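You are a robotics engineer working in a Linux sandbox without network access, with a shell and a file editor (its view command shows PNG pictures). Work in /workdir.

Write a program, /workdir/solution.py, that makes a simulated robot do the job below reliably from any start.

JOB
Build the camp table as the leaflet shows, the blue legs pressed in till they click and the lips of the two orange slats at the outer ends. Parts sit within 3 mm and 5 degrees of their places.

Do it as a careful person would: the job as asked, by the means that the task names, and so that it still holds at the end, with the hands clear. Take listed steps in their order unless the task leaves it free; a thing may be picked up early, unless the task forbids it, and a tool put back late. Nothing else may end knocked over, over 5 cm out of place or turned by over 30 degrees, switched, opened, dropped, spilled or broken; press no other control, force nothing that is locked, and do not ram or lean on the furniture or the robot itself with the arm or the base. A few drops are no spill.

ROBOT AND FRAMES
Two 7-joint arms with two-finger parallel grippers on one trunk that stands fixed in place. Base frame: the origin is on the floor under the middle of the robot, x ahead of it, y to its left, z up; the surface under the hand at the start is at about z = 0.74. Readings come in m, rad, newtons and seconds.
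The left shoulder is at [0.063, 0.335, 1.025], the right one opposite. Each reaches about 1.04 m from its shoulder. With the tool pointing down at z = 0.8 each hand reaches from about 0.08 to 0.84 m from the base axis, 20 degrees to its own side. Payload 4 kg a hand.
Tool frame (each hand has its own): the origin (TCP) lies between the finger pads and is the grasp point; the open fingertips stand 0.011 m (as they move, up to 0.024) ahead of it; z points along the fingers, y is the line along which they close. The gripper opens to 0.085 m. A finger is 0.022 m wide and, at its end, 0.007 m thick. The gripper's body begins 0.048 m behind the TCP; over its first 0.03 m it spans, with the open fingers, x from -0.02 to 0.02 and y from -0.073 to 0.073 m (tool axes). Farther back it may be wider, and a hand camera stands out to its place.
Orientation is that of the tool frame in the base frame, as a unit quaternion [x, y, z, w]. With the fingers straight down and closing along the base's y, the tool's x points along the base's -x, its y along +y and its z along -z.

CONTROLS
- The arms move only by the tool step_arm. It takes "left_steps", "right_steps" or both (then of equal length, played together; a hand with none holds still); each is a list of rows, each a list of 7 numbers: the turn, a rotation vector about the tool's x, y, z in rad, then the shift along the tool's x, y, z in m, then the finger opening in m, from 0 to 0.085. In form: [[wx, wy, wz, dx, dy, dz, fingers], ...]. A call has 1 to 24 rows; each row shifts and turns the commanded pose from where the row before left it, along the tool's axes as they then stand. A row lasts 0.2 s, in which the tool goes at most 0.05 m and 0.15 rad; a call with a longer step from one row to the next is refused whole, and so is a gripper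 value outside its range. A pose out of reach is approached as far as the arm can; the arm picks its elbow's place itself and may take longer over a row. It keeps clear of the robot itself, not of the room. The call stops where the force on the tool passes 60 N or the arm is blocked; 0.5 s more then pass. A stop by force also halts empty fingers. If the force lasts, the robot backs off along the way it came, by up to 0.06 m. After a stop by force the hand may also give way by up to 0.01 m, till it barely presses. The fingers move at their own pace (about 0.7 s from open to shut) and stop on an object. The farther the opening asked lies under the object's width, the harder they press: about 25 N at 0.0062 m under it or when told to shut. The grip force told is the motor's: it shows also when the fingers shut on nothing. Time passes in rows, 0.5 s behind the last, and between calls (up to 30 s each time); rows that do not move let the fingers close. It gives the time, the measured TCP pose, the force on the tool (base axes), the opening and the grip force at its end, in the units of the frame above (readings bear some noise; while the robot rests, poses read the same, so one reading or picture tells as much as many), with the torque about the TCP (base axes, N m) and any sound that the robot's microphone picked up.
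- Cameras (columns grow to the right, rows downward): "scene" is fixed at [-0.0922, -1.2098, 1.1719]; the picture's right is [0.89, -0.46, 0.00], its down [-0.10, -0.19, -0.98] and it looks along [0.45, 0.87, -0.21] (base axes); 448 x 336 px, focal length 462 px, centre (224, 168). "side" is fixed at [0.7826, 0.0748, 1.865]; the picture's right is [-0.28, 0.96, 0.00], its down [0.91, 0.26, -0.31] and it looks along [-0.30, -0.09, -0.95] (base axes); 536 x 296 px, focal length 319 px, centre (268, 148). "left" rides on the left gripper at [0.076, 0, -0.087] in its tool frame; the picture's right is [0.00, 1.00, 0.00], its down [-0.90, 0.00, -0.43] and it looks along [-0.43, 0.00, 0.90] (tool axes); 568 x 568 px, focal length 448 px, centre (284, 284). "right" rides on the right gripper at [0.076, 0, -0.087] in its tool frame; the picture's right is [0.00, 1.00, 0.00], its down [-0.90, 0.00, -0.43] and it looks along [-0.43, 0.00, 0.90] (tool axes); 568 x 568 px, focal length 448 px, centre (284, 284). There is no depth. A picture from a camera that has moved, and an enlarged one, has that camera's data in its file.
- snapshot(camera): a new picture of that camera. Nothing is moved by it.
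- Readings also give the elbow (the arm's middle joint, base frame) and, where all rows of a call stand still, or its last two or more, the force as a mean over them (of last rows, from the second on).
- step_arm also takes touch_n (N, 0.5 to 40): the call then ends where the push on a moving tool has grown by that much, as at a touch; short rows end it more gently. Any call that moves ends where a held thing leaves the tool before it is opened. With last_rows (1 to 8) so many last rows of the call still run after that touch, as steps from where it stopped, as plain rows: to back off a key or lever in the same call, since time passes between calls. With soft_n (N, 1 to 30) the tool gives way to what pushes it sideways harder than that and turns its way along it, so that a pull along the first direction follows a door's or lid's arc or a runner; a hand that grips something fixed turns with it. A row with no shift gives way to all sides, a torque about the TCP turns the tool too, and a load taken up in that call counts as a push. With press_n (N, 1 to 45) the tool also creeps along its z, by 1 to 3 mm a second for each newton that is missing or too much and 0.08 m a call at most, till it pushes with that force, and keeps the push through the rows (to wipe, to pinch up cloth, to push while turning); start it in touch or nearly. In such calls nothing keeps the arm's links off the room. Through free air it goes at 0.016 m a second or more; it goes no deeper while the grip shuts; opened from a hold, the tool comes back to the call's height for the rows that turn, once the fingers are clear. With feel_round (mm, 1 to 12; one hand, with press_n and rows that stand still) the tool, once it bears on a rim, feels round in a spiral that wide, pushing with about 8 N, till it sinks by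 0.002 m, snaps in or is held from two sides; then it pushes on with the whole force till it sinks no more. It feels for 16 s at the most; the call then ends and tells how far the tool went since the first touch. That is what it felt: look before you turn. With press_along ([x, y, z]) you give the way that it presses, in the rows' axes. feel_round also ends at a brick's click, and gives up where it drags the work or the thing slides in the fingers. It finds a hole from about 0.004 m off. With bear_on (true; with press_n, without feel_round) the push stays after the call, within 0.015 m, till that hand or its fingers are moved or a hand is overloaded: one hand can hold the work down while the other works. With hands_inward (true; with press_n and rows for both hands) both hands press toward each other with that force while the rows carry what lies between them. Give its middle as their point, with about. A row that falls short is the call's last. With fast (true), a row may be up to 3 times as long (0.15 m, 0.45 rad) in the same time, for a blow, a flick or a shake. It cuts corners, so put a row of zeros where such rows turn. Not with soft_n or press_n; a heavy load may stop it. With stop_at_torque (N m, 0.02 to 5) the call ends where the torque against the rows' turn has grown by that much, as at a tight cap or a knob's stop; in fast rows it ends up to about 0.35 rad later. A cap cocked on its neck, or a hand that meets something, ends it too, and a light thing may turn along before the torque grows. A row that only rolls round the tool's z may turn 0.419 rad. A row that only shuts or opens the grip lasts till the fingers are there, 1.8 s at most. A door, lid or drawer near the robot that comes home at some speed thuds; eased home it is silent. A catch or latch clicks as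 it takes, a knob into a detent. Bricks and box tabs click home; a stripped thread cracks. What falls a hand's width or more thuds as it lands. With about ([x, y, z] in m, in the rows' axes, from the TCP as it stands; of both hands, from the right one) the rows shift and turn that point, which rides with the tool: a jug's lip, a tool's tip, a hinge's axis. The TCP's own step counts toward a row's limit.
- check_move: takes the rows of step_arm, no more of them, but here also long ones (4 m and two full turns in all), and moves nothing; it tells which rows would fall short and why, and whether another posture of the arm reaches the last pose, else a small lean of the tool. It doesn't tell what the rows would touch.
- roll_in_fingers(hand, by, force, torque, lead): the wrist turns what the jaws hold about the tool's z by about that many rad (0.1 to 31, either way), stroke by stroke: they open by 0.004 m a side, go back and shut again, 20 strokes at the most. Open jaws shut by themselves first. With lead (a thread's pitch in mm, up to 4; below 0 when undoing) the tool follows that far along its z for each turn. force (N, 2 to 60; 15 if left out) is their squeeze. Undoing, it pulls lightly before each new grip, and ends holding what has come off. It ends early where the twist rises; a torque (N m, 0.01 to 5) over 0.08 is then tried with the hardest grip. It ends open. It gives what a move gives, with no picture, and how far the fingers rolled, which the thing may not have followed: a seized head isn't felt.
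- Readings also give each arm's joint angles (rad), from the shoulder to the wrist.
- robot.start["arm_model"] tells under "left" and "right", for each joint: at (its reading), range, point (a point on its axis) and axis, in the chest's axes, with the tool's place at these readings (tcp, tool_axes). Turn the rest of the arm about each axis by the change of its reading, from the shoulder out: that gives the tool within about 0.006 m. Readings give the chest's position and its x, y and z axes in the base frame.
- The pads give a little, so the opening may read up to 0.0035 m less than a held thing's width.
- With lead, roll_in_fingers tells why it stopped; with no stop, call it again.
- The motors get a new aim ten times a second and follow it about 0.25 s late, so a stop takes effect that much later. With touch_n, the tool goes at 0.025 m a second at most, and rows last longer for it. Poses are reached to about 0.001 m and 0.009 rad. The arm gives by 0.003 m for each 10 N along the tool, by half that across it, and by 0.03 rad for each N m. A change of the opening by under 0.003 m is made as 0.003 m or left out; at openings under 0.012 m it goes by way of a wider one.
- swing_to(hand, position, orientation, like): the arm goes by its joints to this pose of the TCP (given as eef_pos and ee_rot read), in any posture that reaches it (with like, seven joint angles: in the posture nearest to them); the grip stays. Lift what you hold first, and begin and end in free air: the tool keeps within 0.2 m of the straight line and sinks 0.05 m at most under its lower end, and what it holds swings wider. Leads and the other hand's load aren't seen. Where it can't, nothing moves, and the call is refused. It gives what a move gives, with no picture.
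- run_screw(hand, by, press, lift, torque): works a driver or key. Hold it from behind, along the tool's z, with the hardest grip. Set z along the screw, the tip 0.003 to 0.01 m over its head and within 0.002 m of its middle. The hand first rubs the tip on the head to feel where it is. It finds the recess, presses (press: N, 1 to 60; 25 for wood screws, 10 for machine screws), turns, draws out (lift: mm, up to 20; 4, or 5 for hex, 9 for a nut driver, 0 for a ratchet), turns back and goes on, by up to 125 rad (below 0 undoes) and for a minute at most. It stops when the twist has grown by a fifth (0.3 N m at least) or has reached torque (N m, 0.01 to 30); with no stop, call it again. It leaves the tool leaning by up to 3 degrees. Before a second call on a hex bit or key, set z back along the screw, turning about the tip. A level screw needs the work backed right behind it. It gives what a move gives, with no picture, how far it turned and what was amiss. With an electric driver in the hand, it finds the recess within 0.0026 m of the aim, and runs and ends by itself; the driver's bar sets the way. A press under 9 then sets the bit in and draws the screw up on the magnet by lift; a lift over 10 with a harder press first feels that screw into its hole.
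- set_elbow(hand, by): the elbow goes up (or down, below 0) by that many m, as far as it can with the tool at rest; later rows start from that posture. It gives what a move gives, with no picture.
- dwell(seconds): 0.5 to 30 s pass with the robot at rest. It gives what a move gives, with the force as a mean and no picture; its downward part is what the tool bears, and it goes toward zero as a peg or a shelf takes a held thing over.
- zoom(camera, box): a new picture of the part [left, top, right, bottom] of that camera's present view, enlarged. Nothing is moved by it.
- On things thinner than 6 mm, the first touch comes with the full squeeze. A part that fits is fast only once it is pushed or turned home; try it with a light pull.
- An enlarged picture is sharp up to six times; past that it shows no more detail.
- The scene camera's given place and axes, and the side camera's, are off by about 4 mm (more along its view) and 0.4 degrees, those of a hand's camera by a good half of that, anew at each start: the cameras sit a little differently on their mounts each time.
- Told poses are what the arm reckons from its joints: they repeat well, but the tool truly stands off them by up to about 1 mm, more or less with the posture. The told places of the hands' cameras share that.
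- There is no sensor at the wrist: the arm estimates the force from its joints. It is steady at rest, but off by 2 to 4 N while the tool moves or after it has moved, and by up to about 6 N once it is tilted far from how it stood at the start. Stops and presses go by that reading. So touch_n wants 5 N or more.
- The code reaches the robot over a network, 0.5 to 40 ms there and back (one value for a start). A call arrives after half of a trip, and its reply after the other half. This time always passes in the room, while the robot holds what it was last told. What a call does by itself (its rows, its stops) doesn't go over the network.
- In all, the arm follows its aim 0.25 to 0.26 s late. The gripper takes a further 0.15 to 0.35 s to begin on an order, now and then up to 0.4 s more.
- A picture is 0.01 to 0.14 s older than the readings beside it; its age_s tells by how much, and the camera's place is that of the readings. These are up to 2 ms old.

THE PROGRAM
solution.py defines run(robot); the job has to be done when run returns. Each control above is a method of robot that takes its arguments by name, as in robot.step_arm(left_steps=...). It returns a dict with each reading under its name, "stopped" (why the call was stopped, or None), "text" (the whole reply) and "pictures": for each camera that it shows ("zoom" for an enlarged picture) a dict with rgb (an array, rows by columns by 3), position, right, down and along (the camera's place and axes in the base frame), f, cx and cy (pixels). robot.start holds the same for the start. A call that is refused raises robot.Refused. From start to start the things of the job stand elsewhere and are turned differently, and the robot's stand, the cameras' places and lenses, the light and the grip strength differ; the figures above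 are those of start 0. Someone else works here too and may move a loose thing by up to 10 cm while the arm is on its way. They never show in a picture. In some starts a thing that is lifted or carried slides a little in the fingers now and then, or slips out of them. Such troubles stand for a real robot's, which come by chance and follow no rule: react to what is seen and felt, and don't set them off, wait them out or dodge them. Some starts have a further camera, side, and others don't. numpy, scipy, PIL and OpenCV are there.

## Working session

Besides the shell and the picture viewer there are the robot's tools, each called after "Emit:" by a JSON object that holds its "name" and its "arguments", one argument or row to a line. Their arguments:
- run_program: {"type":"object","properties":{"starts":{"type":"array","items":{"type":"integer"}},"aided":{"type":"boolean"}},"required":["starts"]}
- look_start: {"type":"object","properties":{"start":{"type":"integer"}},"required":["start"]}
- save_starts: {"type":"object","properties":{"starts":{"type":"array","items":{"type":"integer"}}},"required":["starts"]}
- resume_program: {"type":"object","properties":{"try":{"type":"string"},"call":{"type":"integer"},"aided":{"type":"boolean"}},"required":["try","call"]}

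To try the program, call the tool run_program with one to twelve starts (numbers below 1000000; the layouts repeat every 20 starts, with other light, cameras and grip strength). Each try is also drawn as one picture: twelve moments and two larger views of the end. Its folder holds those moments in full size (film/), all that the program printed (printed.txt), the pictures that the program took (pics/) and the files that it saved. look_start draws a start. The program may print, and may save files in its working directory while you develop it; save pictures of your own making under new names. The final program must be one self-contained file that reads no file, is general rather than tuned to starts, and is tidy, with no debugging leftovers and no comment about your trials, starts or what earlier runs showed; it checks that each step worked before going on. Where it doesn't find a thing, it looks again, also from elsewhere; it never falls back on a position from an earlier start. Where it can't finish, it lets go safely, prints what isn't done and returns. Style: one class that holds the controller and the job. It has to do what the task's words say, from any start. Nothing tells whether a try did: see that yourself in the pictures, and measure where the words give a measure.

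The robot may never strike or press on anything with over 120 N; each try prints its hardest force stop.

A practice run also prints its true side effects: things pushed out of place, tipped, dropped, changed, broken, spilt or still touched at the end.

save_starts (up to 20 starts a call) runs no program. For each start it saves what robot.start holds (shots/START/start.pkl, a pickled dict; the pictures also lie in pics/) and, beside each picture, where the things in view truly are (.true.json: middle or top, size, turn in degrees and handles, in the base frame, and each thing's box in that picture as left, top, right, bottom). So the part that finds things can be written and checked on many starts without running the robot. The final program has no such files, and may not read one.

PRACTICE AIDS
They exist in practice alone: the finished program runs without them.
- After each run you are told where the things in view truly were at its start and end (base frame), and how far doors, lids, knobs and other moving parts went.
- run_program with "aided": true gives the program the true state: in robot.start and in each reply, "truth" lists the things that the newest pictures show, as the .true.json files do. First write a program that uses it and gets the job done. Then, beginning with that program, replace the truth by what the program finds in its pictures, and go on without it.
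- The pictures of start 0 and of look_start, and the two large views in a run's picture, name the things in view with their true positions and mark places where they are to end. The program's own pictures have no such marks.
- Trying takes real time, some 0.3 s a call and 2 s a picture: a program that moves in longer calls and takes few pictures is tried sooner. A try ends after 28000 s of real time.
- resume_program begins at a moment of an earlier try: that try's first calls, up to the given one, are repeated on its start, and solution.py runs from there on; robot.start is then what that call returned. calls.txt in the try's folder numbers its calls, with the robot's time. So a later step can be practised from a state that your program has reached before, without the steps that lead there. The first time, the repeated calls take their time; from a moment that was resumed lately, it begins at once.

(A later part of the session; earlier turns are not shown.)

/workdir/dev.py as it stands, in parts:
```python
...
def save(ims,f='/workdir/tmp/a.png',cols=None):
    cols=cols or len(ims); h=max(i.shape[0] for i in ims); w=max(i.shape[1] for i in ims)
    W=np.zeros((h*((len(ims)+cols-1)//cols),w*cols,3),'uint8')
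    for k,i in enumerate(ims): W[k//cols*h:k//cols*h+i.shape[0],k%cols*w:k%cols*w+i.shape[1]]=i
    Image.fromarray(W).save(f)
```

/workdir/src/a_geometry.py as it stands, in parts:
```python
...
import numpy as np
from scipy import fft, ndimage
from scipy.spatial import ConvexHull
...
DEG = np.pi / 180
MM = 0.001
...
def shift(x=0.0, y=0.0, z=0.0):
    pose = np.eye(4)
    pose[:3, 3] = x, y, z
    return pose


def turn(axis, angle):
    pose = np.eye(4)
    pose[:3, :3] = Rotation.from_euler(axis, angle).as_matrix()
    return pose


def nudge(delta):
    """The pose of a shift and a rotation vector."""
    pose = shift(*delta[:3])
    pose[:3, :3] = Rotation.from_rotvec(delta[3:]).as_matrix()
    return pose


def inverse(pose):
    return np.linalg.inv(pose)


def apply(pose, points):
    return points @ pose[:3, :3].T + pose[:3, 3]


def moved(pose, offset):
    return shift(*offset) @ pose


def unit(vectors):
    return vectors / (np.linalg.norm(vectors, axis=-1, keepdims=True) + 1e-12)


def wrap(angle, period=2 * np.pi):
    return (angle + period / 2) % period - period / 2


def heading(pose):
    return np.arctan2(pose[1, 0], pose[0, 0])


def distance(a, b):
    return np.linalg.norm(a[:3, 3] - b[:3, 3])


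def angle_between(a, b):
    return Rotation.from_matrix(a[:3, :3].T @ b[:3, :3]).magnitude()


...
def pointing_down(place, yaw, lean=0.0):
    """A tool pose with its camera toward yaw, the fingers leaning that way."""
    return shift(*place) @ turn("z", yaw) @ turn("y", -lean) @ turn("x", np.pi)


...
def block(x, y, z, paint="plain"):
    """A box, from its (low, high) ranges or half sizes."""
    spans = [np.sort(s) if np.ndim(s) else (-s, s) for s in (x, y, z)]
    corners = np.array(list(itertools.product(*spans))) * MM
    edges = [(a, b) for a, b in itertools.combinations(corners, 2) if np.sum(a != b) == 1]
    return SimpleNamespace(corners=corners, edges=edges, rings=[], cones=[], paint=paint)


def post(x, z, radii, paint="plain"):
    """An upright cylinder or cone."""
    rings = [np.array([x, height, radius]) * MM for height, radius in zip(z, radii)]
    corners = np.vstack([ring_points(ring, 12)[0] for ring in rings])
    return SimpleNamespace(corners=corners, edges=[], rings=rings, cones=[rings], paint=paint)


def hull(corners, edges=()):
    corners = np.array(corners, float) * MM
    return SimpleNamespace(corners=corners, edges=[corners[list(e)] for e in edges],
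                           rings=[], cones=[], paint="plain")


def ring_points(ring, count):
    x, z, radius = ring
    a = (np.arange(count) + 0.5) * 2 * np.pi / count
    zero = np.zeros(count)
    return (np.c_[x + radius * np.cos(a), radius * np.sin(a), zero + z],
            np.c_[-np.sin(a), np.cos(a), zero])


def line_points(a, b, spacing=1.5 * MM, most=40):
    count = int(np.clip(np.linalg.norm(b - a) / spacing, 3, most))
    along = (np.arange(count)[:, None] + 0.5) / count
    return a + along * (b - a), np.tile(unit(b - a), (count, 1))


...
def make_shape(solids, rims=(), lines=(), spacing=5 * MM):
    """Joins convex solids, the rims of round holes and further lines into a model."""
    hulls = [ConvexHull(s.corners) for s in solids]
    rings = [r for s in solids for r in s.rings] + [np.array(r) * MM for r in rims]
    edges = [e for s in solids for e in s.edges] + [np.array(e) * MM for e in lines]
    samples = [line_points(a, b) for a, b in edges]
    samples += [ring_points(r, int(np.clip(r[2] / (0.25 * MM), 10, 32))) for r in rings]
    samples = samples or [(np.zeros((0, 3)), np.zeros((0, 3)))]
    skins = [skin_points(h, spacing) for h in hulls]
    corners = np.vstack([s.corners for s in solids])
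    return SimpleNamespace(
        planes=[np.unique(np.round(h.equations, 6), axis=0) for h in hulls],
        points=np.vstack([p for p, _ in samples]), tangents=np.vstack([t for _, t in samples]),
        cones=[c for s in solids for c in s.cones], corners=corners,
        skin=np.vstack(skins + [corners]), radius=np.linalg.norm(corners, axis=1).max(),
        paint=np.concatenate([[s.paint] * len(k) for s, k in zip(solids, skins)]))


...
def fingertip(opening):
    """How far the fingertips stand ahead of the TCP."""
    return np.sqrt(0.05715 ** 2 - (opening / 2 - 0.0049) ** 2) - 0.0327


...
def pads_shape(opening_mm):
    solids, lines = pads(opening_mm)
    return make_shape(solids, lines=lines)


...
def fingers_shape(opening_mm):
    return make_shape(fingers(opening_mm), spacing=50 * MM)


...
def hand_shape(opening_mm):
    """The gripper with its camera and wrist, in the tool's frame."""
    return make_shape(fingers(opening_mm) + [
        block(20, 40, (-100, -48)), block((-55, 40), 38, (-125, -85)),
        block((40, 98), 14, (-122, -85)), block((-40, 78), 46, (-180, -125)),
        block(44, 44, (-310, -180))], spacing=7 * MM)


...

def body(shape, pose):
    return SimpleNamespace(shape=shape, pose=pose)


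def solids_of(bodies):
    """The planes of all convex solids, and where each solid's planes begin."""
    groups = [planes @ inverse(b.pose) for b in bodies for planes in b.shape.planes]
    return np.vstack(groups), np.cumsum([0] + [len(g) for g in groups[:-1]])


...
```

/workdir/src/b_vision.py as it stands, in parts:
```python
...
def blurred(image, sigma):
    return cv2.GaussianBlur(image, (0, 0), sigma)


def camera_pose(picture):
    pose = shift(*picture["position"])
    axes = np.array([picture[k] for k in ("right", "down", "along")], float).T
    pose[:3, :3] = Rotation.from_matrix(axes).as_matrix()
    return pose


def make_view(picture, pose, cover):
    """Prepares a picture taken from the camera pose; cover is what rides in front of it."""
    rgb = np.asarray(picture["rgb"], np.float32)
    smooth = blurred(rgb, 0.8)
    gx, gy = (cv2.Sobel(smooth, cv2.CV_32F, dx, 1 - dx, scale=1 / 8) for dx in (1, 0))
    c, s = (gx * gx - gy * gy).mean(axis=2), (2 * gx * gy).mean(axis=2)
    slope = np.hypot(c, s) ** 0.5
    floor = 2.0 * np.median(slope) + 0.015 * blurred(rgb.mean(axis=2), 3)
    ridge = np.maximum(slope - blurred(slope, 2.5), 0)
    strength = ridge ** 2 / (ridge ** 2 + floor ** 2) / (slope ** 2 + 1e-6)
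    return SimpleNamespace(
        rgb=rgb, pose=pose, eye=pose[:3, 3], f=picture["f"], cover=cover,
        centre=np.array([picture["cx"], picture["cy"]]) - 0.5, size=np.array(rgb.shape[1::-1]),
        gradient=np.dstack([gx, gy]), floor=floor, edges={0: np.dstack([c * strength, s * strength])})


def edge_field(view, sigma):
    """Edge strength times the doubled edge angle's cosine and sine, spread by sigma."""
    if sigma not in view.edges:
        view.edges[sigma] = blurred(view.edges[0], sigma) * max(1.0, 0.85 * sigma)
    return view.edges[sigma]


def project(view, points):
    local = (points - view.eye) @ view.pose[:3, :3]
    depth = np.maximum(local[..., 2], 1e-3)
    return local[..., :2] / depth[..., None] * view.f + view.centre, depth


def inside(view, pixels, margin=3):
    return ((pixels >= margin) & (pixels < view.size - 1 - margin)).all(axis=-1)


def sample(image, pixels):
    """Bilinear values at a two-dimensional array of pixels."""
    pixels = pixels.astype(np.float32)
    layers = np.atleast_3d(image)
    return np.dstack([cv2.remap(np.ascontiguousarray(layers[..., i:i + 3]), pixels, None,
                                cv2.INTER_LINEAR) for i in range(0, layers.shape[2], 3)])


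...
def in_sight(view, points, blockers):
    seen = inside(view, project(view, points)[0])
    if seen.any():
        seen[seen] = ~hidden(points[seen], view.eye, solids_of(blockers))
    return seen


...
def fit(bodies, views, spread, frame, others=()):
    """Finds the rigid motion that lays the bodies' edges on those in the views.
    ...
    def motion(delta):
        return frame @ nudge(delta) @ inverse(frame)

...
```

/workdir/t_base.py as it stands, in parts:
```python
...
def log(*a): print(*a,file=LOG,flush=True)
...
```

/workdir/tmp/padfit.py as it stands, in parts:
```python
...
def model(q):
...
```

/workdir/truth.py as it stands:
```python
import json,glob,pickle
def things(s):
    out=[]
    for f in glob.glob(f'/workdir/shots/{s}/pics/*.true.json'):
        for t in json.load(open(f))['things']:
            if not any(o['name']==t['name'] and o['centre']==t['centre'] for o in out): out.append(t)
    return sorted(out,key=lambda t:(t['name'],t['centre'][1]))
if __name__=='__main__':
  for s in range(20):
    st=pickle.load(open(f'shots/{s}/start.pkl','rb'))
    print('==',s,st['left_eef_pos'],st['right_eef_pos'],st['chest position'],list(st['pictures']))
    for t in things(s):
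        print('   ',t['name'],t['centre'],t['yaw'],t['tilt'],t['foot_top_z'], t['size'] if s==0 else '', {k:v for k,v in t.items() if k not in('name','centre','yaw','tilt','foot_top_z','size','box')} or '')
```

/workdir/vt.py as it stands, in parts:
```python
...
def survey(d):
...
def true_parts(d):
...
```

```bash
cd /workdir; python3 - <<'E'
s=open('src/a_geometry.py').read()
s=s.replace('''        cones=[c for s in solids for c in s.cones], corners=corners,
''','''        cones=[c for s in solids for c in s.cones], corners=corners,
        solids=[s.corners for s in solids],
''')
s=s.replace('from scipy import fft, ndimage','from scipy import ndimage')
s=s.replace('''

def body(shape, pose):''','''LEAFLET = make_shape(
    [hull([(x, y, z) for y in (-210, 210) for x, z in ((0, 4), (150, 266), (192, 0))],
          [(0, 1), (3, 4), (0, 3), (1, 4)])], spacing=40 * MM)
RACK = make_shape([block(53, 34, (-14, -6))], spacing=40 * MM)
CUP = make_shape([block(28, 22, (-10, 0)), post(0, (0, 22), (13, 13))], spacing=40 * MM)


def body(shape, pose):''')
open('src/a_geometry.py','w').write(s)
s=open('src/b_vision.py').read()
old=s[s.index('def make_view'):s.index('def edge_field')]
s=s.replace(old,'''def ramp(values, low, high):
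    return np.clip((values - low) / (high - low), 0, 1)


def find_edges(rgb):
    """The colour gradients, their noise floor, and the sharp edges as doubled angles."""
    smooth = blurred(rgb, 0.8)
    gx, gy = (cv2.Sobel(smooth, cv2.CV_32F, dx, 1 - dx, scale=1 / 8) for dx in (1, 0))
    cos, sin = (gx * gx - gy * gy).mean(axis=2), (2 * gx * gy).mean(axis=2)
    slope = np.hypot(cos, sin) ** 0.5
    floor = 1.5 * np.median(slope) + 0.012 * blurred(rgb.mean(axis=2), 3) + 0.05
    ridge = np.maximum(slope - blurred(slope, 2.5), 0)
    strength = ridge ** 2 / (ridge ** 2 + floor ** 2) / (slope ** 2 + 1e-6)
    return np.dstack([gx, gy]), floor, np.dstack([cos * strength, sin * strength])


def find_paints(rgb):
    """How well each pixel suits each colour, with the mat taken as the white balance."""
    red, green, blue = np.moveaxis(np.log(blurred(rgb, 1.0) + 4), 2, 0)
    warmth, tint = red - blue, green - (red + blue) / 2
    mat = (warmth > -0.35) & (warmth < 0.08) & (tint > 0.05)
    if mat.mean() > 0.03:
        warmth -= np.clip(np.median(warmth[mat]) + 0.10, -0.10, 0.10)
        tint -= np.clip(np.median(tint[mat]) - 0.10, -0.04, 0.04)
    warm, cold = ramp(warmth, 0.08, 0.20), ramp(warmth, -0.18, -0.38)
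    greenish = ramp(tint, 0.025, 0.065)
    orange = ramp(tint / np.maximum(warmth, 0.1), 0.14, 0.05)
    return {"plain": (1 - warm) * (1 - greenish), "mat": (1 - warm) * greenish, "blue": cold,
            "warm": warm, "orange": warm * orange, "bamboo": warm * (1 - orange)}


def make_view(picture, pose, cover):
    """Prepares a picture taken from the camera pose; cover is what rides in front of it."""
    rgb = np.asarray(picture["rgb"], np.float32)
    gradient, floor, edges = find_edges(rgb)
    return SimpleNamespace(
        rgb=rgb, pose=pose, eye=pose[:3, 3], f=picture["f"], cover=cover,
        centre=np.array([picture["cx"], picture["cy"]]) - 0.5, size=np.array(rgb.shape[1::-1]),
        gradient=gradient, floor=floor, edges={0: edges}, paints=find_paints(rgb))


''')
s+='''
def paint_share(thing, views, others=()):
    """The share of a body's visible surface that shows its colour."""
    shape = thing.shape
    points = apply(thing.pose, shape.skin[:len(shape.paint)] * (0.97, 0.8, 0.97))
    surface = apply(thing.pose, shape.skin[:len(shape.paint)])
    values = []
    for view in views:
        seen = in_sight(view, surface, [thing, *others, *view.cover])
        for paint in set(shape.paint[seen]):
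            pixels = project(view, points[seen & (shape.paint == paint)])[0]
            values.append(sample(view.paints[paint], pixels[:, None]).ravel())
    return float(np.concatenate(values).mean()) if values else 0.0


# ---------------------------------------------------------------- searching

CELL = 3 * MM


def uncovered(view, blockers):
    """A mask of the pixels that neither the fingers nor the blockers take up."""
    mask = np.ones(view.size[::-1], np.uint8)
    for thing in [*view.cover, *blockers]:
        for corners in thing.shape.solids:
            pixels, depth = project(view, apply(thing.pose, corners))
            if depth.min() > 0.01:
                cv2.fillConvexPoly(mask, cv2.convexHull(np.round(pixels).astype(np.int32)), 0)
    return cv2.erode(mask, np.ones((5, 5), np.uint8)).astype(np.float32)


def make_chart(views, area, height, blockers=()):
    """Paints and edges of all views, laid on the level plane at that height.

    area is (x0, x1, y0, y1); rows run along y and columns along x.
    """
    size = [int((high - low) / CELL) for low, high in (area[:2], area[2:])]
    x, y = np.meshgrid(*(low + (np.arange(2 * n) - 0.5) * CELL / 2 for low, n in zip(area[::2], size)))
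    total, layers = 1e-3, {}
    for view in views:
        pixels = project(view, np.dstack([x, y, np.full_like(x, height)]))[0].astype(np.float32)
        weight = sample(uncovered(view, blockers), pixels)[..., 0] * inside(view, pixels)
        rgb = cv2.remap(view.rgb, pixels, None, cv2.INTER_LINEAR, borderMode=cv2.BORDER_REFLECT)
        cos, sin = np.moveaxis(find_edges(rgb)[2], 2, 0)
        values = {name: sample(paint, pixels)[..., 0] for name, paint in view.paints.items()}
        for name, value in {**values, "cos": cos, "sin": sin}.items():
            layers[name] = layers.get(name, 0) + value * weight
        total = total + weight
    layers = {name: cv2.resize((layer / total).astype(np.float32), size, interpolation=cv2.INTER_AREA)
              for name, layer in layers.items()}
    return SimpleNamespace(layers=layers, origin=np.array(area[::2]))


def stencil(boxes, rings=(), around=8, contrast=1.0):
    """Sample points (mm) of a plan view: weights for the paint, and edges with directions."""
    boxes = np.array(boxes, float)
    low, high = boxes[:, ::2].min(axis=0) - around, boxes[:, 1::2].max(axis=0) + around
    grid = np.stack(np.meshgrid(*map(np.arange, low, high + 1, (2, 2))), axis=2).reshape(-1, 2)
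    outside = np.maximum(boxes[:, ::2] - grid[:, None], grid[:, None] - boxes[:, 1::2]).max(axis=2).min(axis=1)
    within, beside = outside < -1, (outside > 2) & (outside <= around)
    samples = [ring_points((x, 0, radius), 24) for x, radius in rings]
    for x0, x1, y0, y1 in boxes:
        corners = np.array([(x0, y0, 0), (x1, y0, 0), (x1, y1, 0), (x0, y1, 0)])
        samples += [line_points(corners[i - 1], corners[i], 1.0, 60) for i in range(4)]
    tangents = np.vstack([t for _, t in samples])
    return SimpleNamespace(
        area=grid * MM, weights=within / within.sum() - contrast * beside / beside.sum(),
        edge=np.vstack([p for p, _ in samples])[:, :2] * MM,
        normals=np.arctan2(tangents[:, 0], -tangents[:, 1]))


SLAT_STENCIL = stencil([(-95, 95, -19, 19)], [(-70, 4.6), (70, 4.6)], contrast=0.3)
STENCILS = {
    "spine": (stencil([(-114, -25, -9, 9), (-25, 25, -19, 19), (25, 114, -9, 9)]), "plain"),
    "skid": (stencil([(-82, 82, -10, 10)], [(-70, 8.5), (70, 8.5)], around=12), "plain"),
    "rail": (stencil([(-146, 146, -9, 9)], around=12), "plain"),
    "leg": (stencil([(-37, 37, -7, 7)]), "blue"),
    "bamboo": (SLAT_STENCIL, "warm"), "orange": (SLAT_STENCIL, "warm"),
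    "leaflet": (stencil([(0, 30, -210, 210)], around=14, contrast=1.5), "plain")}


def splat(points, weights, yaw):
    half = int(np.linalg.norm(points, axis=1).max() / CELL) + 1
    cells = np.round(points @ turn("z", yaw)[:2, :2].T / CELL).astype(int) + half
    kernel = np.zeros((2 * half + 1, 2 * half + 1), np.float32)
    np.add.at(kernel, (cells[:, 1], cells[:, 0]), weights)
    return kernel


def peaks(score, count, least):
    rows, columns = np.nonzero((score == ndimage.maximum_filter(score, 9)) & (score > least))
    order = np.argsort(-score[rows, columns])[:count]
    return zip(rows[order], columns[order])


def match(chart, kind, count, yaws=np.arange(-90, 90, 3) * DEG):
    """The likeliest (x, y, yaw) of a lying thing of that kind."""
    shape, paint = STENCILS[kind]
    layers = [chart.layers[paint]] + [blurred(chart.layers[k], 0.7) for k in ("cos", "sin")]
    scores = []
    for yaw in yaws:
        doubled = 2 * (shape.normals + yaw)
        kernels = [splat(shape.area, shape.weights, yaw)]
        kernels += [splat(shape.edge, 4 * f(doubled) / len(doubled), yaw) for f in (np.cos, np.sin)]
        scores.append(sum(cv2.filter2D(layer, -1, kernel, borderType=cv2.BORDER_CONSTANT)
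                          for layer, kernel in zip(layers, kernels)))
    best, score = np.argmax(scores, axis=0), np.max(scores, axis=0)
    return [(*(chart.origin + CELL * np.array([column, row])), yaws[best[row, column]])
            for row, column in peaks(score, count, 0.5)]


def match_standing(views, area, foot, blockers, count):
    """The likeliest (x, y) of upright legs whose feet are at that height."""
    x, y = np.meshgrid(np.arange(*area[:2], CELL), np.arange(*area[2:], CELL))
    total, votes = 0.0, 0.5
    for view in views:
        mask = uncovered(view, blockers)
        for height in np.arange(0.03, 0.095, 0.01):
            pixels = project(view, np.dstack([x, y, np.full_like(x, foot + height)]))[0]
            shown = view.paints["plain"] * 0.5 + view.paints["blue"] * (height < 0.074)
            total = total + sample(shown * mask, pixels)[..., 0]
            votes = votes + sample(mask, pixels)[..., 0]
    score = blurred(total / votes, 1.0)
    return [(x[cell], y[cell]) for cell in peaks(score, count, 0.45)]


def overlap(a, b):
    """The share of body a that, seen from above, falls on body b and is level with it."""
    outline_b = cv2.convexHull(apply(b.pose, b.shape.corners)[:, :2].astype(np.float32))
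    points = apply(a.pose, a.shape.skin[::7])
    return np.mean([cv2.pointPolygonTest(outline_b, tuple(map(float, p[:2])), True) > -2 * MM
                    for p in points])

'''
open('src/b_vision.py','w').write(s)
E
cat > tmp/d1.py <<'E'
import sys; sys.path.insert(0,'/workdir')
from vt import *
ims=[]
for d in sys.argv[1:]:
    V=survey(d); P=true_parts(d); t0=time.time(); area=(.15,1.05,-.66,.68)
    ch=make_chart(V,area,.75); x,y,a=match(ch,'leaflet',1,np.arange(-45,46,3)*DEG)[0]
    L=body(LEAFLET,shift(x,y,.74)@turn('z',a)); r=fit([L],V,[12,15,0,0,0,2],L.pose); L.pose=r.motion@L.pose
    print(d,'leaflet',np.round([x,y,a/DEG],3),L.pose[:2,3],round(heading(L.pose)/DEG,1),round(r.share,2),r.count,round(time.time()-t0,1))
    ch=make_chart(V,area,.774,[L])
    im=(np.dstack([ch.layers['plain']+ch.layers['orange'],ch.layers['plain']+.4*ch.layers['mat'],ch.layers['plain']+ch.layers['blue']]).clip(0,1)*255).astype('uint8')
    ims.append(cv2.resize(im,None,fx=1.5,fy=1.5).transpose(1,0,2)[::-1,::-1].copy())
    for k in('spine','skid','rail','bamboo','leg'):
        C=match(ch,k,12) if k!='leg' else [(*c,0) for c in match_standing(V,area,.765,[L],12)]; o=[]
        for p in P:
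            if p.kind==k or(k=='bamboo' and p.kind=='orange'):
                e=[np.hypot(*(np.array(c[:2])-p.pose[:2,3]))*1000 for c in C]; i=int(np.argmin(e)); o.append(f"#{i}:{e[i]:.0f}mm,{wrap(C[i][2]-heading(p.pose),np.pi)/DEG*(k!='leg'):.0f}")
        print('  ',k,len(C),*o)
    print('  t',round(time.time()-t0,1))
save(ims,cols=3)
E
python3 tmp/d1.py 005_start20 010_start42 010_start43 010_start45 010_start58 010_start59
```

```text
005_start20 leaflet [ 0.651 -0.009  0.   ] [ 0.651 -0.01 ] -0.1 0.59 352 1.2
   spine 12 #0:1mm,0
   skid 12 #10:2mm,0 #11:1mm,0
   rail 12 #0:2mm,1 #1:0mm,1
   bamboo 12 #3:1mm,0 #5:1mm,0 #2:2mm,0 #1:1mm,0 #0:1mm,0 #6:1mm,0 #4:1mm,0
   leg 12 #0:8mm,-0 #2:7mm,-0 #1:4mm,-0 #3:4mm,-0
  t 5.7
010_start42 leaflet [ 0.723 -0.129  0.   ] [ 0.723 -0.127] 1.1 0.61 213 1.2
   spine 12 #0:1mm,1
   skid 12 #6:275mm,-1 #0:242mm,-3
   rail 12 #1:1mm,-0 #0:2mm,-0
   bamboo 12 #6:3mm,0 #0:2mm,0 #1:0mm,0 #5:2mm,0 #3:1mm,0 #2:3mm,0 #4:1mm,0
   leg 12 #2:7mm,-0 #3:8mm,-0 #1:2mm,-0 #0:2mm,-0
  t 5.5
010_start43 leaflet [ 0.84  0.12 12.  ] [0.84  0.123] 12.7 0.63 122 1.1
   spine 12 #0:1mm,1
   skid 12 #8:6mm,0 #4:4mm,-1
   rail 12 #1:11mm,-1 #0:1mm,1
   bamboo 12 #0:2mm,1 #2:4mm,1 #5:1mm,1 #6:0mm,1 #3:1mm,1 #4:3mm,1 #1:2mm,1
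   leg 12 #1:8mm,-0 #2:4mm,-0 #3:8mm,-0 #0:3mm,-0
  t 5.7
010_start45 leaflet [0.729 0.072 0.   ] [0.731 0.071] -0.5 0.75 256 1.2
   spine 12 #0:2mm,-1
   skid 12 #11:6mm,0 #10:2mm,2
   rail 12 #0:3mm,-0 #1:2mm,-0
   bamboo 12 #2:3mm,0 #5:3mm,0 #0:4mm,0 #1:3mm,0 #3:3mm,0 #4:3mm,0 #6:3mm,0
   leg 12 #0:61mm,-0 #0:6mm,-0 #2:1mm,-0 #1:4mm,-0
  t 5.6
010_start58 leaflet [ 0.759 -0.102  3.   ] [ 0.758 -0.1  ] 4.3 0.6 143 1.1
   spine 12 #0:2mm,-1
   skid 12 #7:1mm,1 #4:2mm,-1
   rail 12 #0:3mm,-0 #1:3mm,-1
   bamboo 12 #0:1mm,0 #5:1mm,0 #6:1mm,0 #2:4mm,0 #1:3mm,0 #3:2mm,0 #4:2mm,0
   leg 12 #1:6mm,-0 #3:1mm,-0 #2:1mm,-0 #0:1mm,-0
  t 5.8
010_start59 leaflet [0.642 0.129 0.   ] [0.642 0.127] -0.7 0.64 317 1.2
   spine 12 #0:4mm,1
   skid 12 #8:1mm,-1 #3:255mm,-16
   rail 12 #0:1mm,1 #1:2mm,0
   bamboo 12 #4:2mm,0 #2:3mm,0 #3:3mm,0 #1:1mm,0 #6:2mm,0 #0:1mm,0 #5:3mm,0
   leg 8 #0:10mm,-0 #2:9mm,-0 #4:8mm,-0 #1:7mm,-0
  t 5.9
```

```bash
cd /workdir
cat > src/c_plan.py <<'E'

# ---------------------------------------------------------------- reach and grasps

UPPER_ARM, FOREARM, WRIST_TO_TCP = 0.421, 0.314, 0.3095
NEAREST, FARTHEST = 0.262, 0.722     # from shoulder to wrist
HALF_TURN = turn("z", np.pi)


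def wrist(tool):
    return tool[:3, 3] - WRIST_TO_TCP * tool[:3, 2]


def strain(shoulder, tool):
    """How awkward a tool pose is for an arm with its elbow up; infinite out of reach."""
    to_wrist = wrist(tool) - shoulder
    span = np.linalg.norm(to_wrist)
    if not NEAREST <= span <= FARTHEST + 0.006 or to_wrist[0] < 0.1:
        return np.inf
    out = to_wrist / span
    ahead = (span ** 2 + FOREARM ** 2 - UPPER_ARM ** 2) / (2 * span * FOREARM)
    forearm = ahead * out - np.sqrt(1 - ahead ** 2) * unit(UP - out[2] * out)
    bend = np.arccos(forearm @ tool[:3, 2])
    roll = abs(np.arctan2(forearm @ tool[:3, 1], forearm @ tool[:3, 0]))
    if not 0.25 < bend < 1.95 or roll > 2.98:
        return np.inf
    return (0.2 * roll + 3 * ramp(roll, 2.4, 3.0) + 2 * ramp(span, 0.68, 0.73)
            + 2 * ramp(span, 0.29, 0.25) + 2 * ramp(bend, 0.5, 0.25))


def within_reach(shoulder, tool):
    """The pose, shifted level toward or away from the shoulder as far as the arm needs."""
    to_wrist = wrist(tool) - shoulder
    flat = np.hypot(*to_wrist[:2])
    limits = np.sqrt(np.maximum(np.array([NEAREST + 0.01, FARTHEST]) ** 2 - to_wrist[2] ** 2, 0.02))
    return moved(tool, (*(to_wrist[:2] * (np.clip(flat, *limits) / flat - 1)), 0))


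def between(shoulder, start, goal, step, turn_step=0.13):
    """Poses from start to goal; the hand turns the way that keeps the wrist off its stop."""
    def split(tool):
        axis = np.cross(tool[:3, 2], UP)
        swing = unit(axis) * np.arctan2(np.linalg.norm(axis), -tool[2, 2])
        upright = nudge([0, 0, 0, *-swing]) @ tool
        bearing = np.arctan2(*(wrist(tool) - shoulder)[1::-1])
        return np.r_[tool[:3, 3], swing, bearing + wrap(heading(upright) - bearing)]

    a, b = split(start), split(goal)
    if angle_between(start, goal) < 0.3:
        b[6] = a[6] + wrap(b[6] - a[6])
    change = b - a
    count = int(max(np.linalg.norm(change[:3]) / step,
                    (np.linalg.norm(change[3:6]) + abs(change[6])) / turn_step)) + 1
    poses = []
    for c in a + change * np.arange(1, count + 1)[:, None] / count:
        poses.append(shift(*c[:3]) @ nudge([0, 0, 0, *c[3:6]]) @ pointing_down((0, 0, 0), c[6]))
    return poses


def grasp(tool, width, cost, spare=0.020):
    """A way to hold a part: the tool's pose in the part's frame, and the opening to come with."""
    return SimpleNamespace(tool=tool, width=width, opening=width + spare, cost=cost)


def bar_grasps(frame, places, leans):
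    """Grasps across a bar along the frame's x; places are (x, width, depth under the axis, cost)."""
    found = []
    for (x, width, depth, cost), lean, yaw in itertools.product(places, leans, (0, np.pi)):
        tip, angle = fingertip(width * MM), lean * DEG
        lowest = (tip - 5.1 * MM) * np.cos(angle) + 6 * MM * abs(np.sin(angle)) + 4.9 * MM
        tool = pointing_down((-(tip - 8 * MM) * np.sin(angle), 0, lowest - depth * MM), 0, angle)
        for spare, squeeze in ((0.020, 0), (0.008, 1.5)):
            found.append(grasp(frame @ shift(x * MM) @ turn("z", yaw) @ tool, width * MM,
                               cost + squeeze + abs(lean) / 25, spare))
    return found


def quarter_turns(pose):
    """How many quarter turns about its long axis a part lies from upright."""
    return int(np.round(np.arctan2(-pose[2, 1], pose[2, 2]) / (np.pi / 2))) % 4


@lru_cache(maxsize=None)
def grasps_from(kind, quarters):
    """The grasps of a long part from the side that is up after so many quarter turns."""
    sideways, leans = quarters % 2, (0, -15, 15, -30, 30, -42, 42)
    if kind == "spine":
        places = [(0, 24 if sideways else 44, 8, 0)] + [(x, 18, 7, 1.5) for x in (-60, -42, 42, 60)]
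    elif kind == "skid":
        places = [(x, 22 if sideways else 18, 8, abs(x) / 40) for x in (-42, -32, 32, 42)]
    elif kind == "rail":
        places = [(x, 18, 5.5, (x / 50) ** 2) for x in range(-84, 85, 21) if x % 42 or not sideways]
    elif sideways:
        places = [(x, 12, 0, abs(x) / 40) for x in (-40, 0, 40)]
    else:
        places, leans = [(x, 38, 0, abs(x) / 20) for x in (-40, -20, 0, 20, 40)], (0, -12, 12)
    return bar_grasps(turn("x", quarters * np.pi / 2), places, leans)


@lru_cache(maxsize=None)
def leg_grasps(standing):
    if standing:
        return [grasp(pointing_down((0, 0, 0.059), yaw * DEG, lean * DEG), 0.014, abs(lean) / 15)
                for yaw in range(0, 360, 30) for lean in (0, -12, 12, -24, 24, 36)]
    lying = [g for roll in (0, np.pi) for g in bar_grasps(
        turn("z", roll) @ turn("y", -np.pi / 2), [(55, 14, 4.5, 0)], (-55, -45, 45, 55))]
    return [g for g in lying if g.tool[2, 2] < 0]


def grasps_of(part):
    if part.kind == "leg":
        return leg_grasps(part.pose[2, 2] > 0.8)
    return grasps_from(part.kind, quarter_turns(part.pose))


def alike(kind):
    """The turns of a part that leave it looking the same."""
    if kind == "leg":
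        return [turn("z", yaw * DEG) for yaw in range(0, 360, 30)]
    if kind == "orange":
        return [np.eye(4)]
    rolls = (0, np.pi) if kind in ("spine", "bamboo") else (0,)
    return [turn("x", roll) @ flip for roll in rolls for flip in (np.eye(4), HALF_TURN)]


def ways_to_lie(kind):
    """A part's turns in which it can lie along x."""
    if kind == "leg":
        return [flip @ shift(-0.037) @ turn("y", np.pi / 2) for flip in (np.eye(4), HALF_TURN)]
    rolls = {"spine": (0, 1), "bamboo": (0,), "orange": (0, 2)}.get(kind, (0, 1, 2, 3))
    flips = (np.eye(4), HALF_TURN) if kind == "orange" else (np.eye(4),)
    return [flip @ turn("x", roll * np.pi / 2) for roll in rolls for flip in flips]


def spanning(a, b):
    """The upright frame midway between two points, its x from a to b."""
    return shift(*(a + b) / 2) @ turn("z", np.arctan2(*(b - a)[1::-1]))


def misfit(kind, pose, goal):
    """A part's shift from its goal in the goal's axes, and its turn from it."""
    offset = (inverse(goal) @ pose)[:3, 3]
    if kind == "leg":
        return offset, np.arccos(min(1.0, pose[:3, 2] @ goal[:3, 2]))
    return offset, min(angle_between(pose @ same, goal) for same in alike(kind))


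class Setback(Exception):
    """Something is not as expected, so the scene has to be looked over again."""

E
cat > src/d_builder.py <<'E'

class TableBuilder:
    """The controller of both arms, and the job."""

    KIT = {"bamboo": 5, "orange": 2, "leg": 4, "rail": 2, "spine": 1, "skid": 2}
    AREA = (0.15, 1.05, -0.72, 0.72)
    LOOKOUTS = [("right", 0.42, -0.30), ("right", 0.66, -0.30), ("left", 0.42, 0.34),
                ("left", 0.66, 0.34), ("left", 0.66, 0.02), ("left", 0.42, 0.02)]
    FURTHER_LOOKOUTS = [("right", 0.54, -0.50), ("right", 0.72, -0.45), ("right", 0.54, -0.14),
                        ("right", 0.38, -0.10), ("left", 0.54, 0.18), ("left", 0.72, 0.48)]
    MOST_SETBACKS = 14

    def __init__(self, robot):
        self.robot = robot
        self.reading = robot.start
        chest = np.array(robot.start["chest position"])
        self.shoulder = {"left": chest + (0.063, 0.335, 0), "right": chest + (0.063, -0.335, 0)}
        self.aim = {hand: self.tool(hand) for hand in HANDS}
        self.opening = dict.fromkeys(HANDS, 0.085)
        self.held = dict.fromkeys(HANDS)
        self.told_mount, self.mount = {}, {}
        self.table = self.mat = self.site = None
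        self.parts, self.fixtures = [], []
        self.slots = {key: None for key in (
            [("spine", 0), ("skid", 1), ("skid", -1)]
            + [("leg", (side, end)) for side in (1, -1) for end in (1, -1)]
            + [("rail", -1), ("rail", 1)]
            + [("bamboo", peg) for peg in (0, 1, 2, -1, -2)] + [("orange", 3), ("orange", -3)])}

    # ------------------------------------------------------------ moving

    def tool(self, hand):
        pose = shift(*self.reading[hand + "_eef_pos"])
        pose[:3, :3] = Rotation.from_quat(self.reading[hand + "_ee_rot"]).as_matrix()
        return pose

    def force(self, hand):
        return np.array(self.reading[hand + "_contact_force"])

    def play(self, paths, **guard):
        """Leads the hands along equally long lists of poses; tells if nothing stopped them."""
        for first in range(0, max(map(len, paths.values())), 24):
            rows, aims = {}, dict(self.aim)
            for hand, path in paths.items():
                rows[hand + "_steps"] = []
                for pose in path[first:first + 24]:
                    step = inverse(aims[hand]) @ pose
                    row = [*Rotation.from_matrix(step[:3, :3]).as_rotvec(), *step[:3, 3], self.opening[hand]]
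                    rows[hand + "_steps"].append([float(value) for value in row])
                    aims[hand] = pose
            self.reading = self.robot.step_arm(**rows, **guard)
            stopped = self.reading["stopped"]
            self.aim = {h: self.tool(h) if stopped and h in paths else aims[h] for h in HANDS}
            self.check_holds()
            if stopped:
                return False
        return True

    def check_holds(self):
        for hand, part in self.held.items():
            if part and self.reading[hand + "_opening"] < part.width - 0.005:
                self.held[hand] = None
                self.forget(part)
                raise Setback(f"the {part.kind} left the {hand} hand")

    def move(self, hand, goal, step=0.045, **guard):
        return self.play({hand: between(self.shoulder[hand], self.aim[hand], goal, step)}, **guard)

    def glide(self, hand, goal, step=0.045):
        """A straight move through free air, which has to arrive."""
        for _ in range(3):
            if not self.move(hand, goal, step):
                break
            tool = self.tool(hand)
            if distance(tool, goal) < 0.003 and angle_between(tool, goal) < 0.025:
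                return
            if np.linalg.norm(self.force(hand)) > 12:
                break
            self.aim[hand] = tool
        raise Setback(f"the {hand} hand did not get through")

    def set_fingers(self, hand, opening):
        self.opening[hand] = float(np.clip(opening, 0, 0.085))
        self.play({hand: [self.aim[hand]]})

    def relax(self, hand, direction):
        """Takes back the part of the command that only presses along the direction."""
        lag = (self.tool(hand) - self.aim[hand])[:3, 3] @ direction
        self.move(hand, moved(self.aim[hand], lag * direction), 0.01)

    def bear_down(self, hand, newtons, until_click=False):
        """Presses straight down in small steps; tells if a click was heard."""
        free, clicked = self.force(hand)[2], False
        lag = (self.tool(hand) - self.aim[hand])[2, 3]
        free = min(free, 0.0) if lag > 0.0015 else free
        for _ in range(16):
            missing = newtons - (self.force(hand)[2] - free)
            if missing < 1.5 or (clicked and until_click):
                break
            moving = self.move(hand, moved(self.aim[hand], -np.clip(missing / 2, 2, 4) * MM * UP))
            clicked |= self.heard_click()
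            if not moving:
                break
        return clicked

    def heard_click(self):
        return any(word in str(self.reading.get("heard")) for word in ("snap", "click"))

    # ------------------------------------------------------------ room to move

    def obstacles(self, hand, without=()):
        """Everything the hand has to keep clear of."""
        other = HANDS[hand == "left"]
        things = [p for p in self.parts if not any(p is w for w in (*without, self.held[hand]))]
        things += [body(hand_shape(self.width_mm(other)), self.aim[other])]
        return things + self.fixtures

    def width_mm(self, hand):
        return int(round(self.reading[hand + "_opening"] / MM))

    @staticmethod
    def clearance(points, things, beyond=0.04):
        """How far the points stay from the things, told up to a limit."""
        least = beyond
        for thing in things:
            local = apply(inverse(thing.pose), points)
            low, high = thing.shape.corners.min(axis=0), thing.shape.corners.max(axis=0)
            near = ((local > low - least) & (local < high + least)).all(axis=1)
            if near.any():
                least = min(least, gap(points[near], solids_of([thing])))
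            if least <= 0:
                break
        return least

    def hand_points(self, hand):
        """The hand and its load, in the tool's frame."""
        part = self.held[hand]
        width = self.width_mm(hand) if part else max(self.width_mm(hand), round(self.opening[hand] / MM))
        points = hand_shape(width).skin
        return np.vstack([points, apply(part.grip, part.shape.skin)]) if part else points

    def travel(self, hand, goal):
        """Takes the hand to a pose in free air, over whatever stands in between."""
        shoulder, start = self.shoulder[hand], self.aim[hand]
        points, things = self.hand_points(hand), self.obstacles(hand)
        ends = min(self.clearance(apply(pose, points), things) for pose in (start, goal))
        routes = []
        for height in np.arange(min(start[2, 3], goal[2, 3]), 1.13, 0.03):
            for back in (0, 0.08):
                vias = [within_reach(shoulder, moved(p, (-back, 0, max(0, height - p[2, 3]))))
                        for p in (start, goal)]
                stops = [start, *vias, goal]
                legs = [between(shoulder, a, b, 0.04) for a, b in zip(stops, stops[1:])
                        if distance(a, b) + angle_between(a, b) > 1e-5] or [[goal]]
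                across = between(shoulder, *vias, 0.02, 0.1)
                upright = between(shoulder, start, vias[0], 0.02) + between(shoulder, vias[1], goal, 0.02)
                margin = min(self.clearance(apply(p, points), things) - need
                             for poses, need in ((across, 0.018), (upright, min(ends, 0.008) - 0.001))
                             for p in poses)
                routes.append((min(margin, 0), -len(routes), [p for leg in legs for p in leg + leg[-1:]]))
                if margin >= 0:
                    break
            if routes[-1][0] >= 0:
                break
        if not self.play({hand: max(routes)[2][:-1]}):
            raise Setback(f"the {hand} hand was stopped on its way")
        if distance(self.tool(hand), goal) > 0.003 or angle_between(self.tool(hand), goal) > 0.025:
            self.aim[hand] = self.tool(hand)
            self.glide(hand, goal)

    def rest_pose(self, hand):
        side = 1 if hand == "left" else -1
        return pointing_down((0.36, side * 0.52, 1.02), side * 0.3)

    def park(self, hand):
        if distance(self.aim[hand], self.rest_pose(hand)) > 0.02:
            self.travel(hand, self.rest_pose(hand))

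    def make_way_for(self, hand):
        self.park(HANDS[hand == "left"])

    def unwind(self, hand):
        """Swings the arm into the elbow-up posture that all other moves start from."""
        goal = pointing_down((0.42, self.shoulder[hand][1], 1.10), 0)
        self.reading = self.robot.swing_to(
            hand=hand, position=goal[:3, 3].tolist(), like=[0, 0.2, 0, 1.6, 0, 1.3, 0],
            orientation=Rotation.from_matrix(goal[:3, :3]).as_quat().tolist())
        self.aim[hand] = goal if distance(self.tool(hand), goal) < 0.003 else self.tool(hand)

    # ------------------------------------------------------------ looking

    def snapshot(self, hand):
        self.reading = self.robot.snapshot(camera=hand)
        return self.reading["pictures"][hand]

    def view_from(self, hand, picture, width_mm):
        tool = camera_pose(picture) @ inverse(self.told_mount[hand])
        view = make_view(picture, tool @ self.mount[hand], [body(fingers_shape(width_mm), tool)])
        view.tool = tool
        return view

    def look(self, hand):
        """A view from the hand; it also tells anew how the hand holds its part."""
        picture = self.snapshot(hand)
        view = self.view_from(hand, picture, self.width_mm(hand))
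        self.check_holds()
        part = self.held[hand]
        if part:
            part.pose = view.tool @ part.grip
            contact = view.tool @ shift(z=0 if part.kind == "leg" else 0.016)
            if not any(self.locate([part], [view], spread, contact, clean=True)
                       for spread in ((1.2, 0.4, 1.2, 0.5, 1.5, 0.5), (7, 0.6, 4, 1, 8, 1))):
                raise Setback(f"the {part.kind} is not seen in the {hand} hand")
            part.grip = inverse(view.tool) @ part.pose
            view.cover.append(body(part.shape, part.pose))
        return view

    def calibrate(self, hand, pictures, tools):
        """Finds how the camera truly sits on the hand, from the finger pads in its pictures."""
        mounts = [inverse(tool) @ camera_pose(picture) for tool, picture in zip(tools, pictures)]
        told = shift(*np.mean([m[:3, 3] for m in mounts], axis=0))
        told[:3, :3] = Rotation.from_matrix([m[:3, :3] for m in mounts]).mean().as_matrix()
        result = fit([body(pads_shape(self.reading[hand + "_opening"] / MM), np.eye(4))],
                     [make_view(picture, told, []) for picture in pictures],
                     (1.6, 1.6, 2.6, 0.25, 0.25, 0.25), told)
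        self.told_mount[hand] = told
        self.mount[hand] = inverse(result.motion) @ told if result.share > 0.35 else told

    def survey(self, lookouts):
        """Views straight down from high over the table."""
        views = []
        for hand in HANDS[::-1]:
            pictures, tools = [], []
            for x, y in (spot[1:] for spot in lookouts if spot[0] == hand):
                if abs(y) < 0.2:
                    self.make_way_for(hand)
                self.opening[hand] = 0.085
                self.travel(hand, within_reach(self.shoulder[hand], pointing_down((x, y, 1.10), 0, 25 * DEG)))
                pictures.append(self.snapshot(hand))
                tools.append(self.tool(hand))
            if pictures and hand not in self.mount:
                self.calibrate(hand, pictures, tools)
            views += [self.view_from(hand, picture, 85) for picture in pictures]
        return views

    def measure(self, things, views, spread, frame=None, clean=False):
        """Fits the things as one rigid group, without moving them in the model."""
        others = [] if clean else [
            p for p in self.parts + self.fixtures
            if not any(p is t for t in (*things, *self.held.values()))
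            and distance(p, things[0]) < p.shape.radius + 0.35] if False else []
        return others

E
echo
```

```text
(no output)
```

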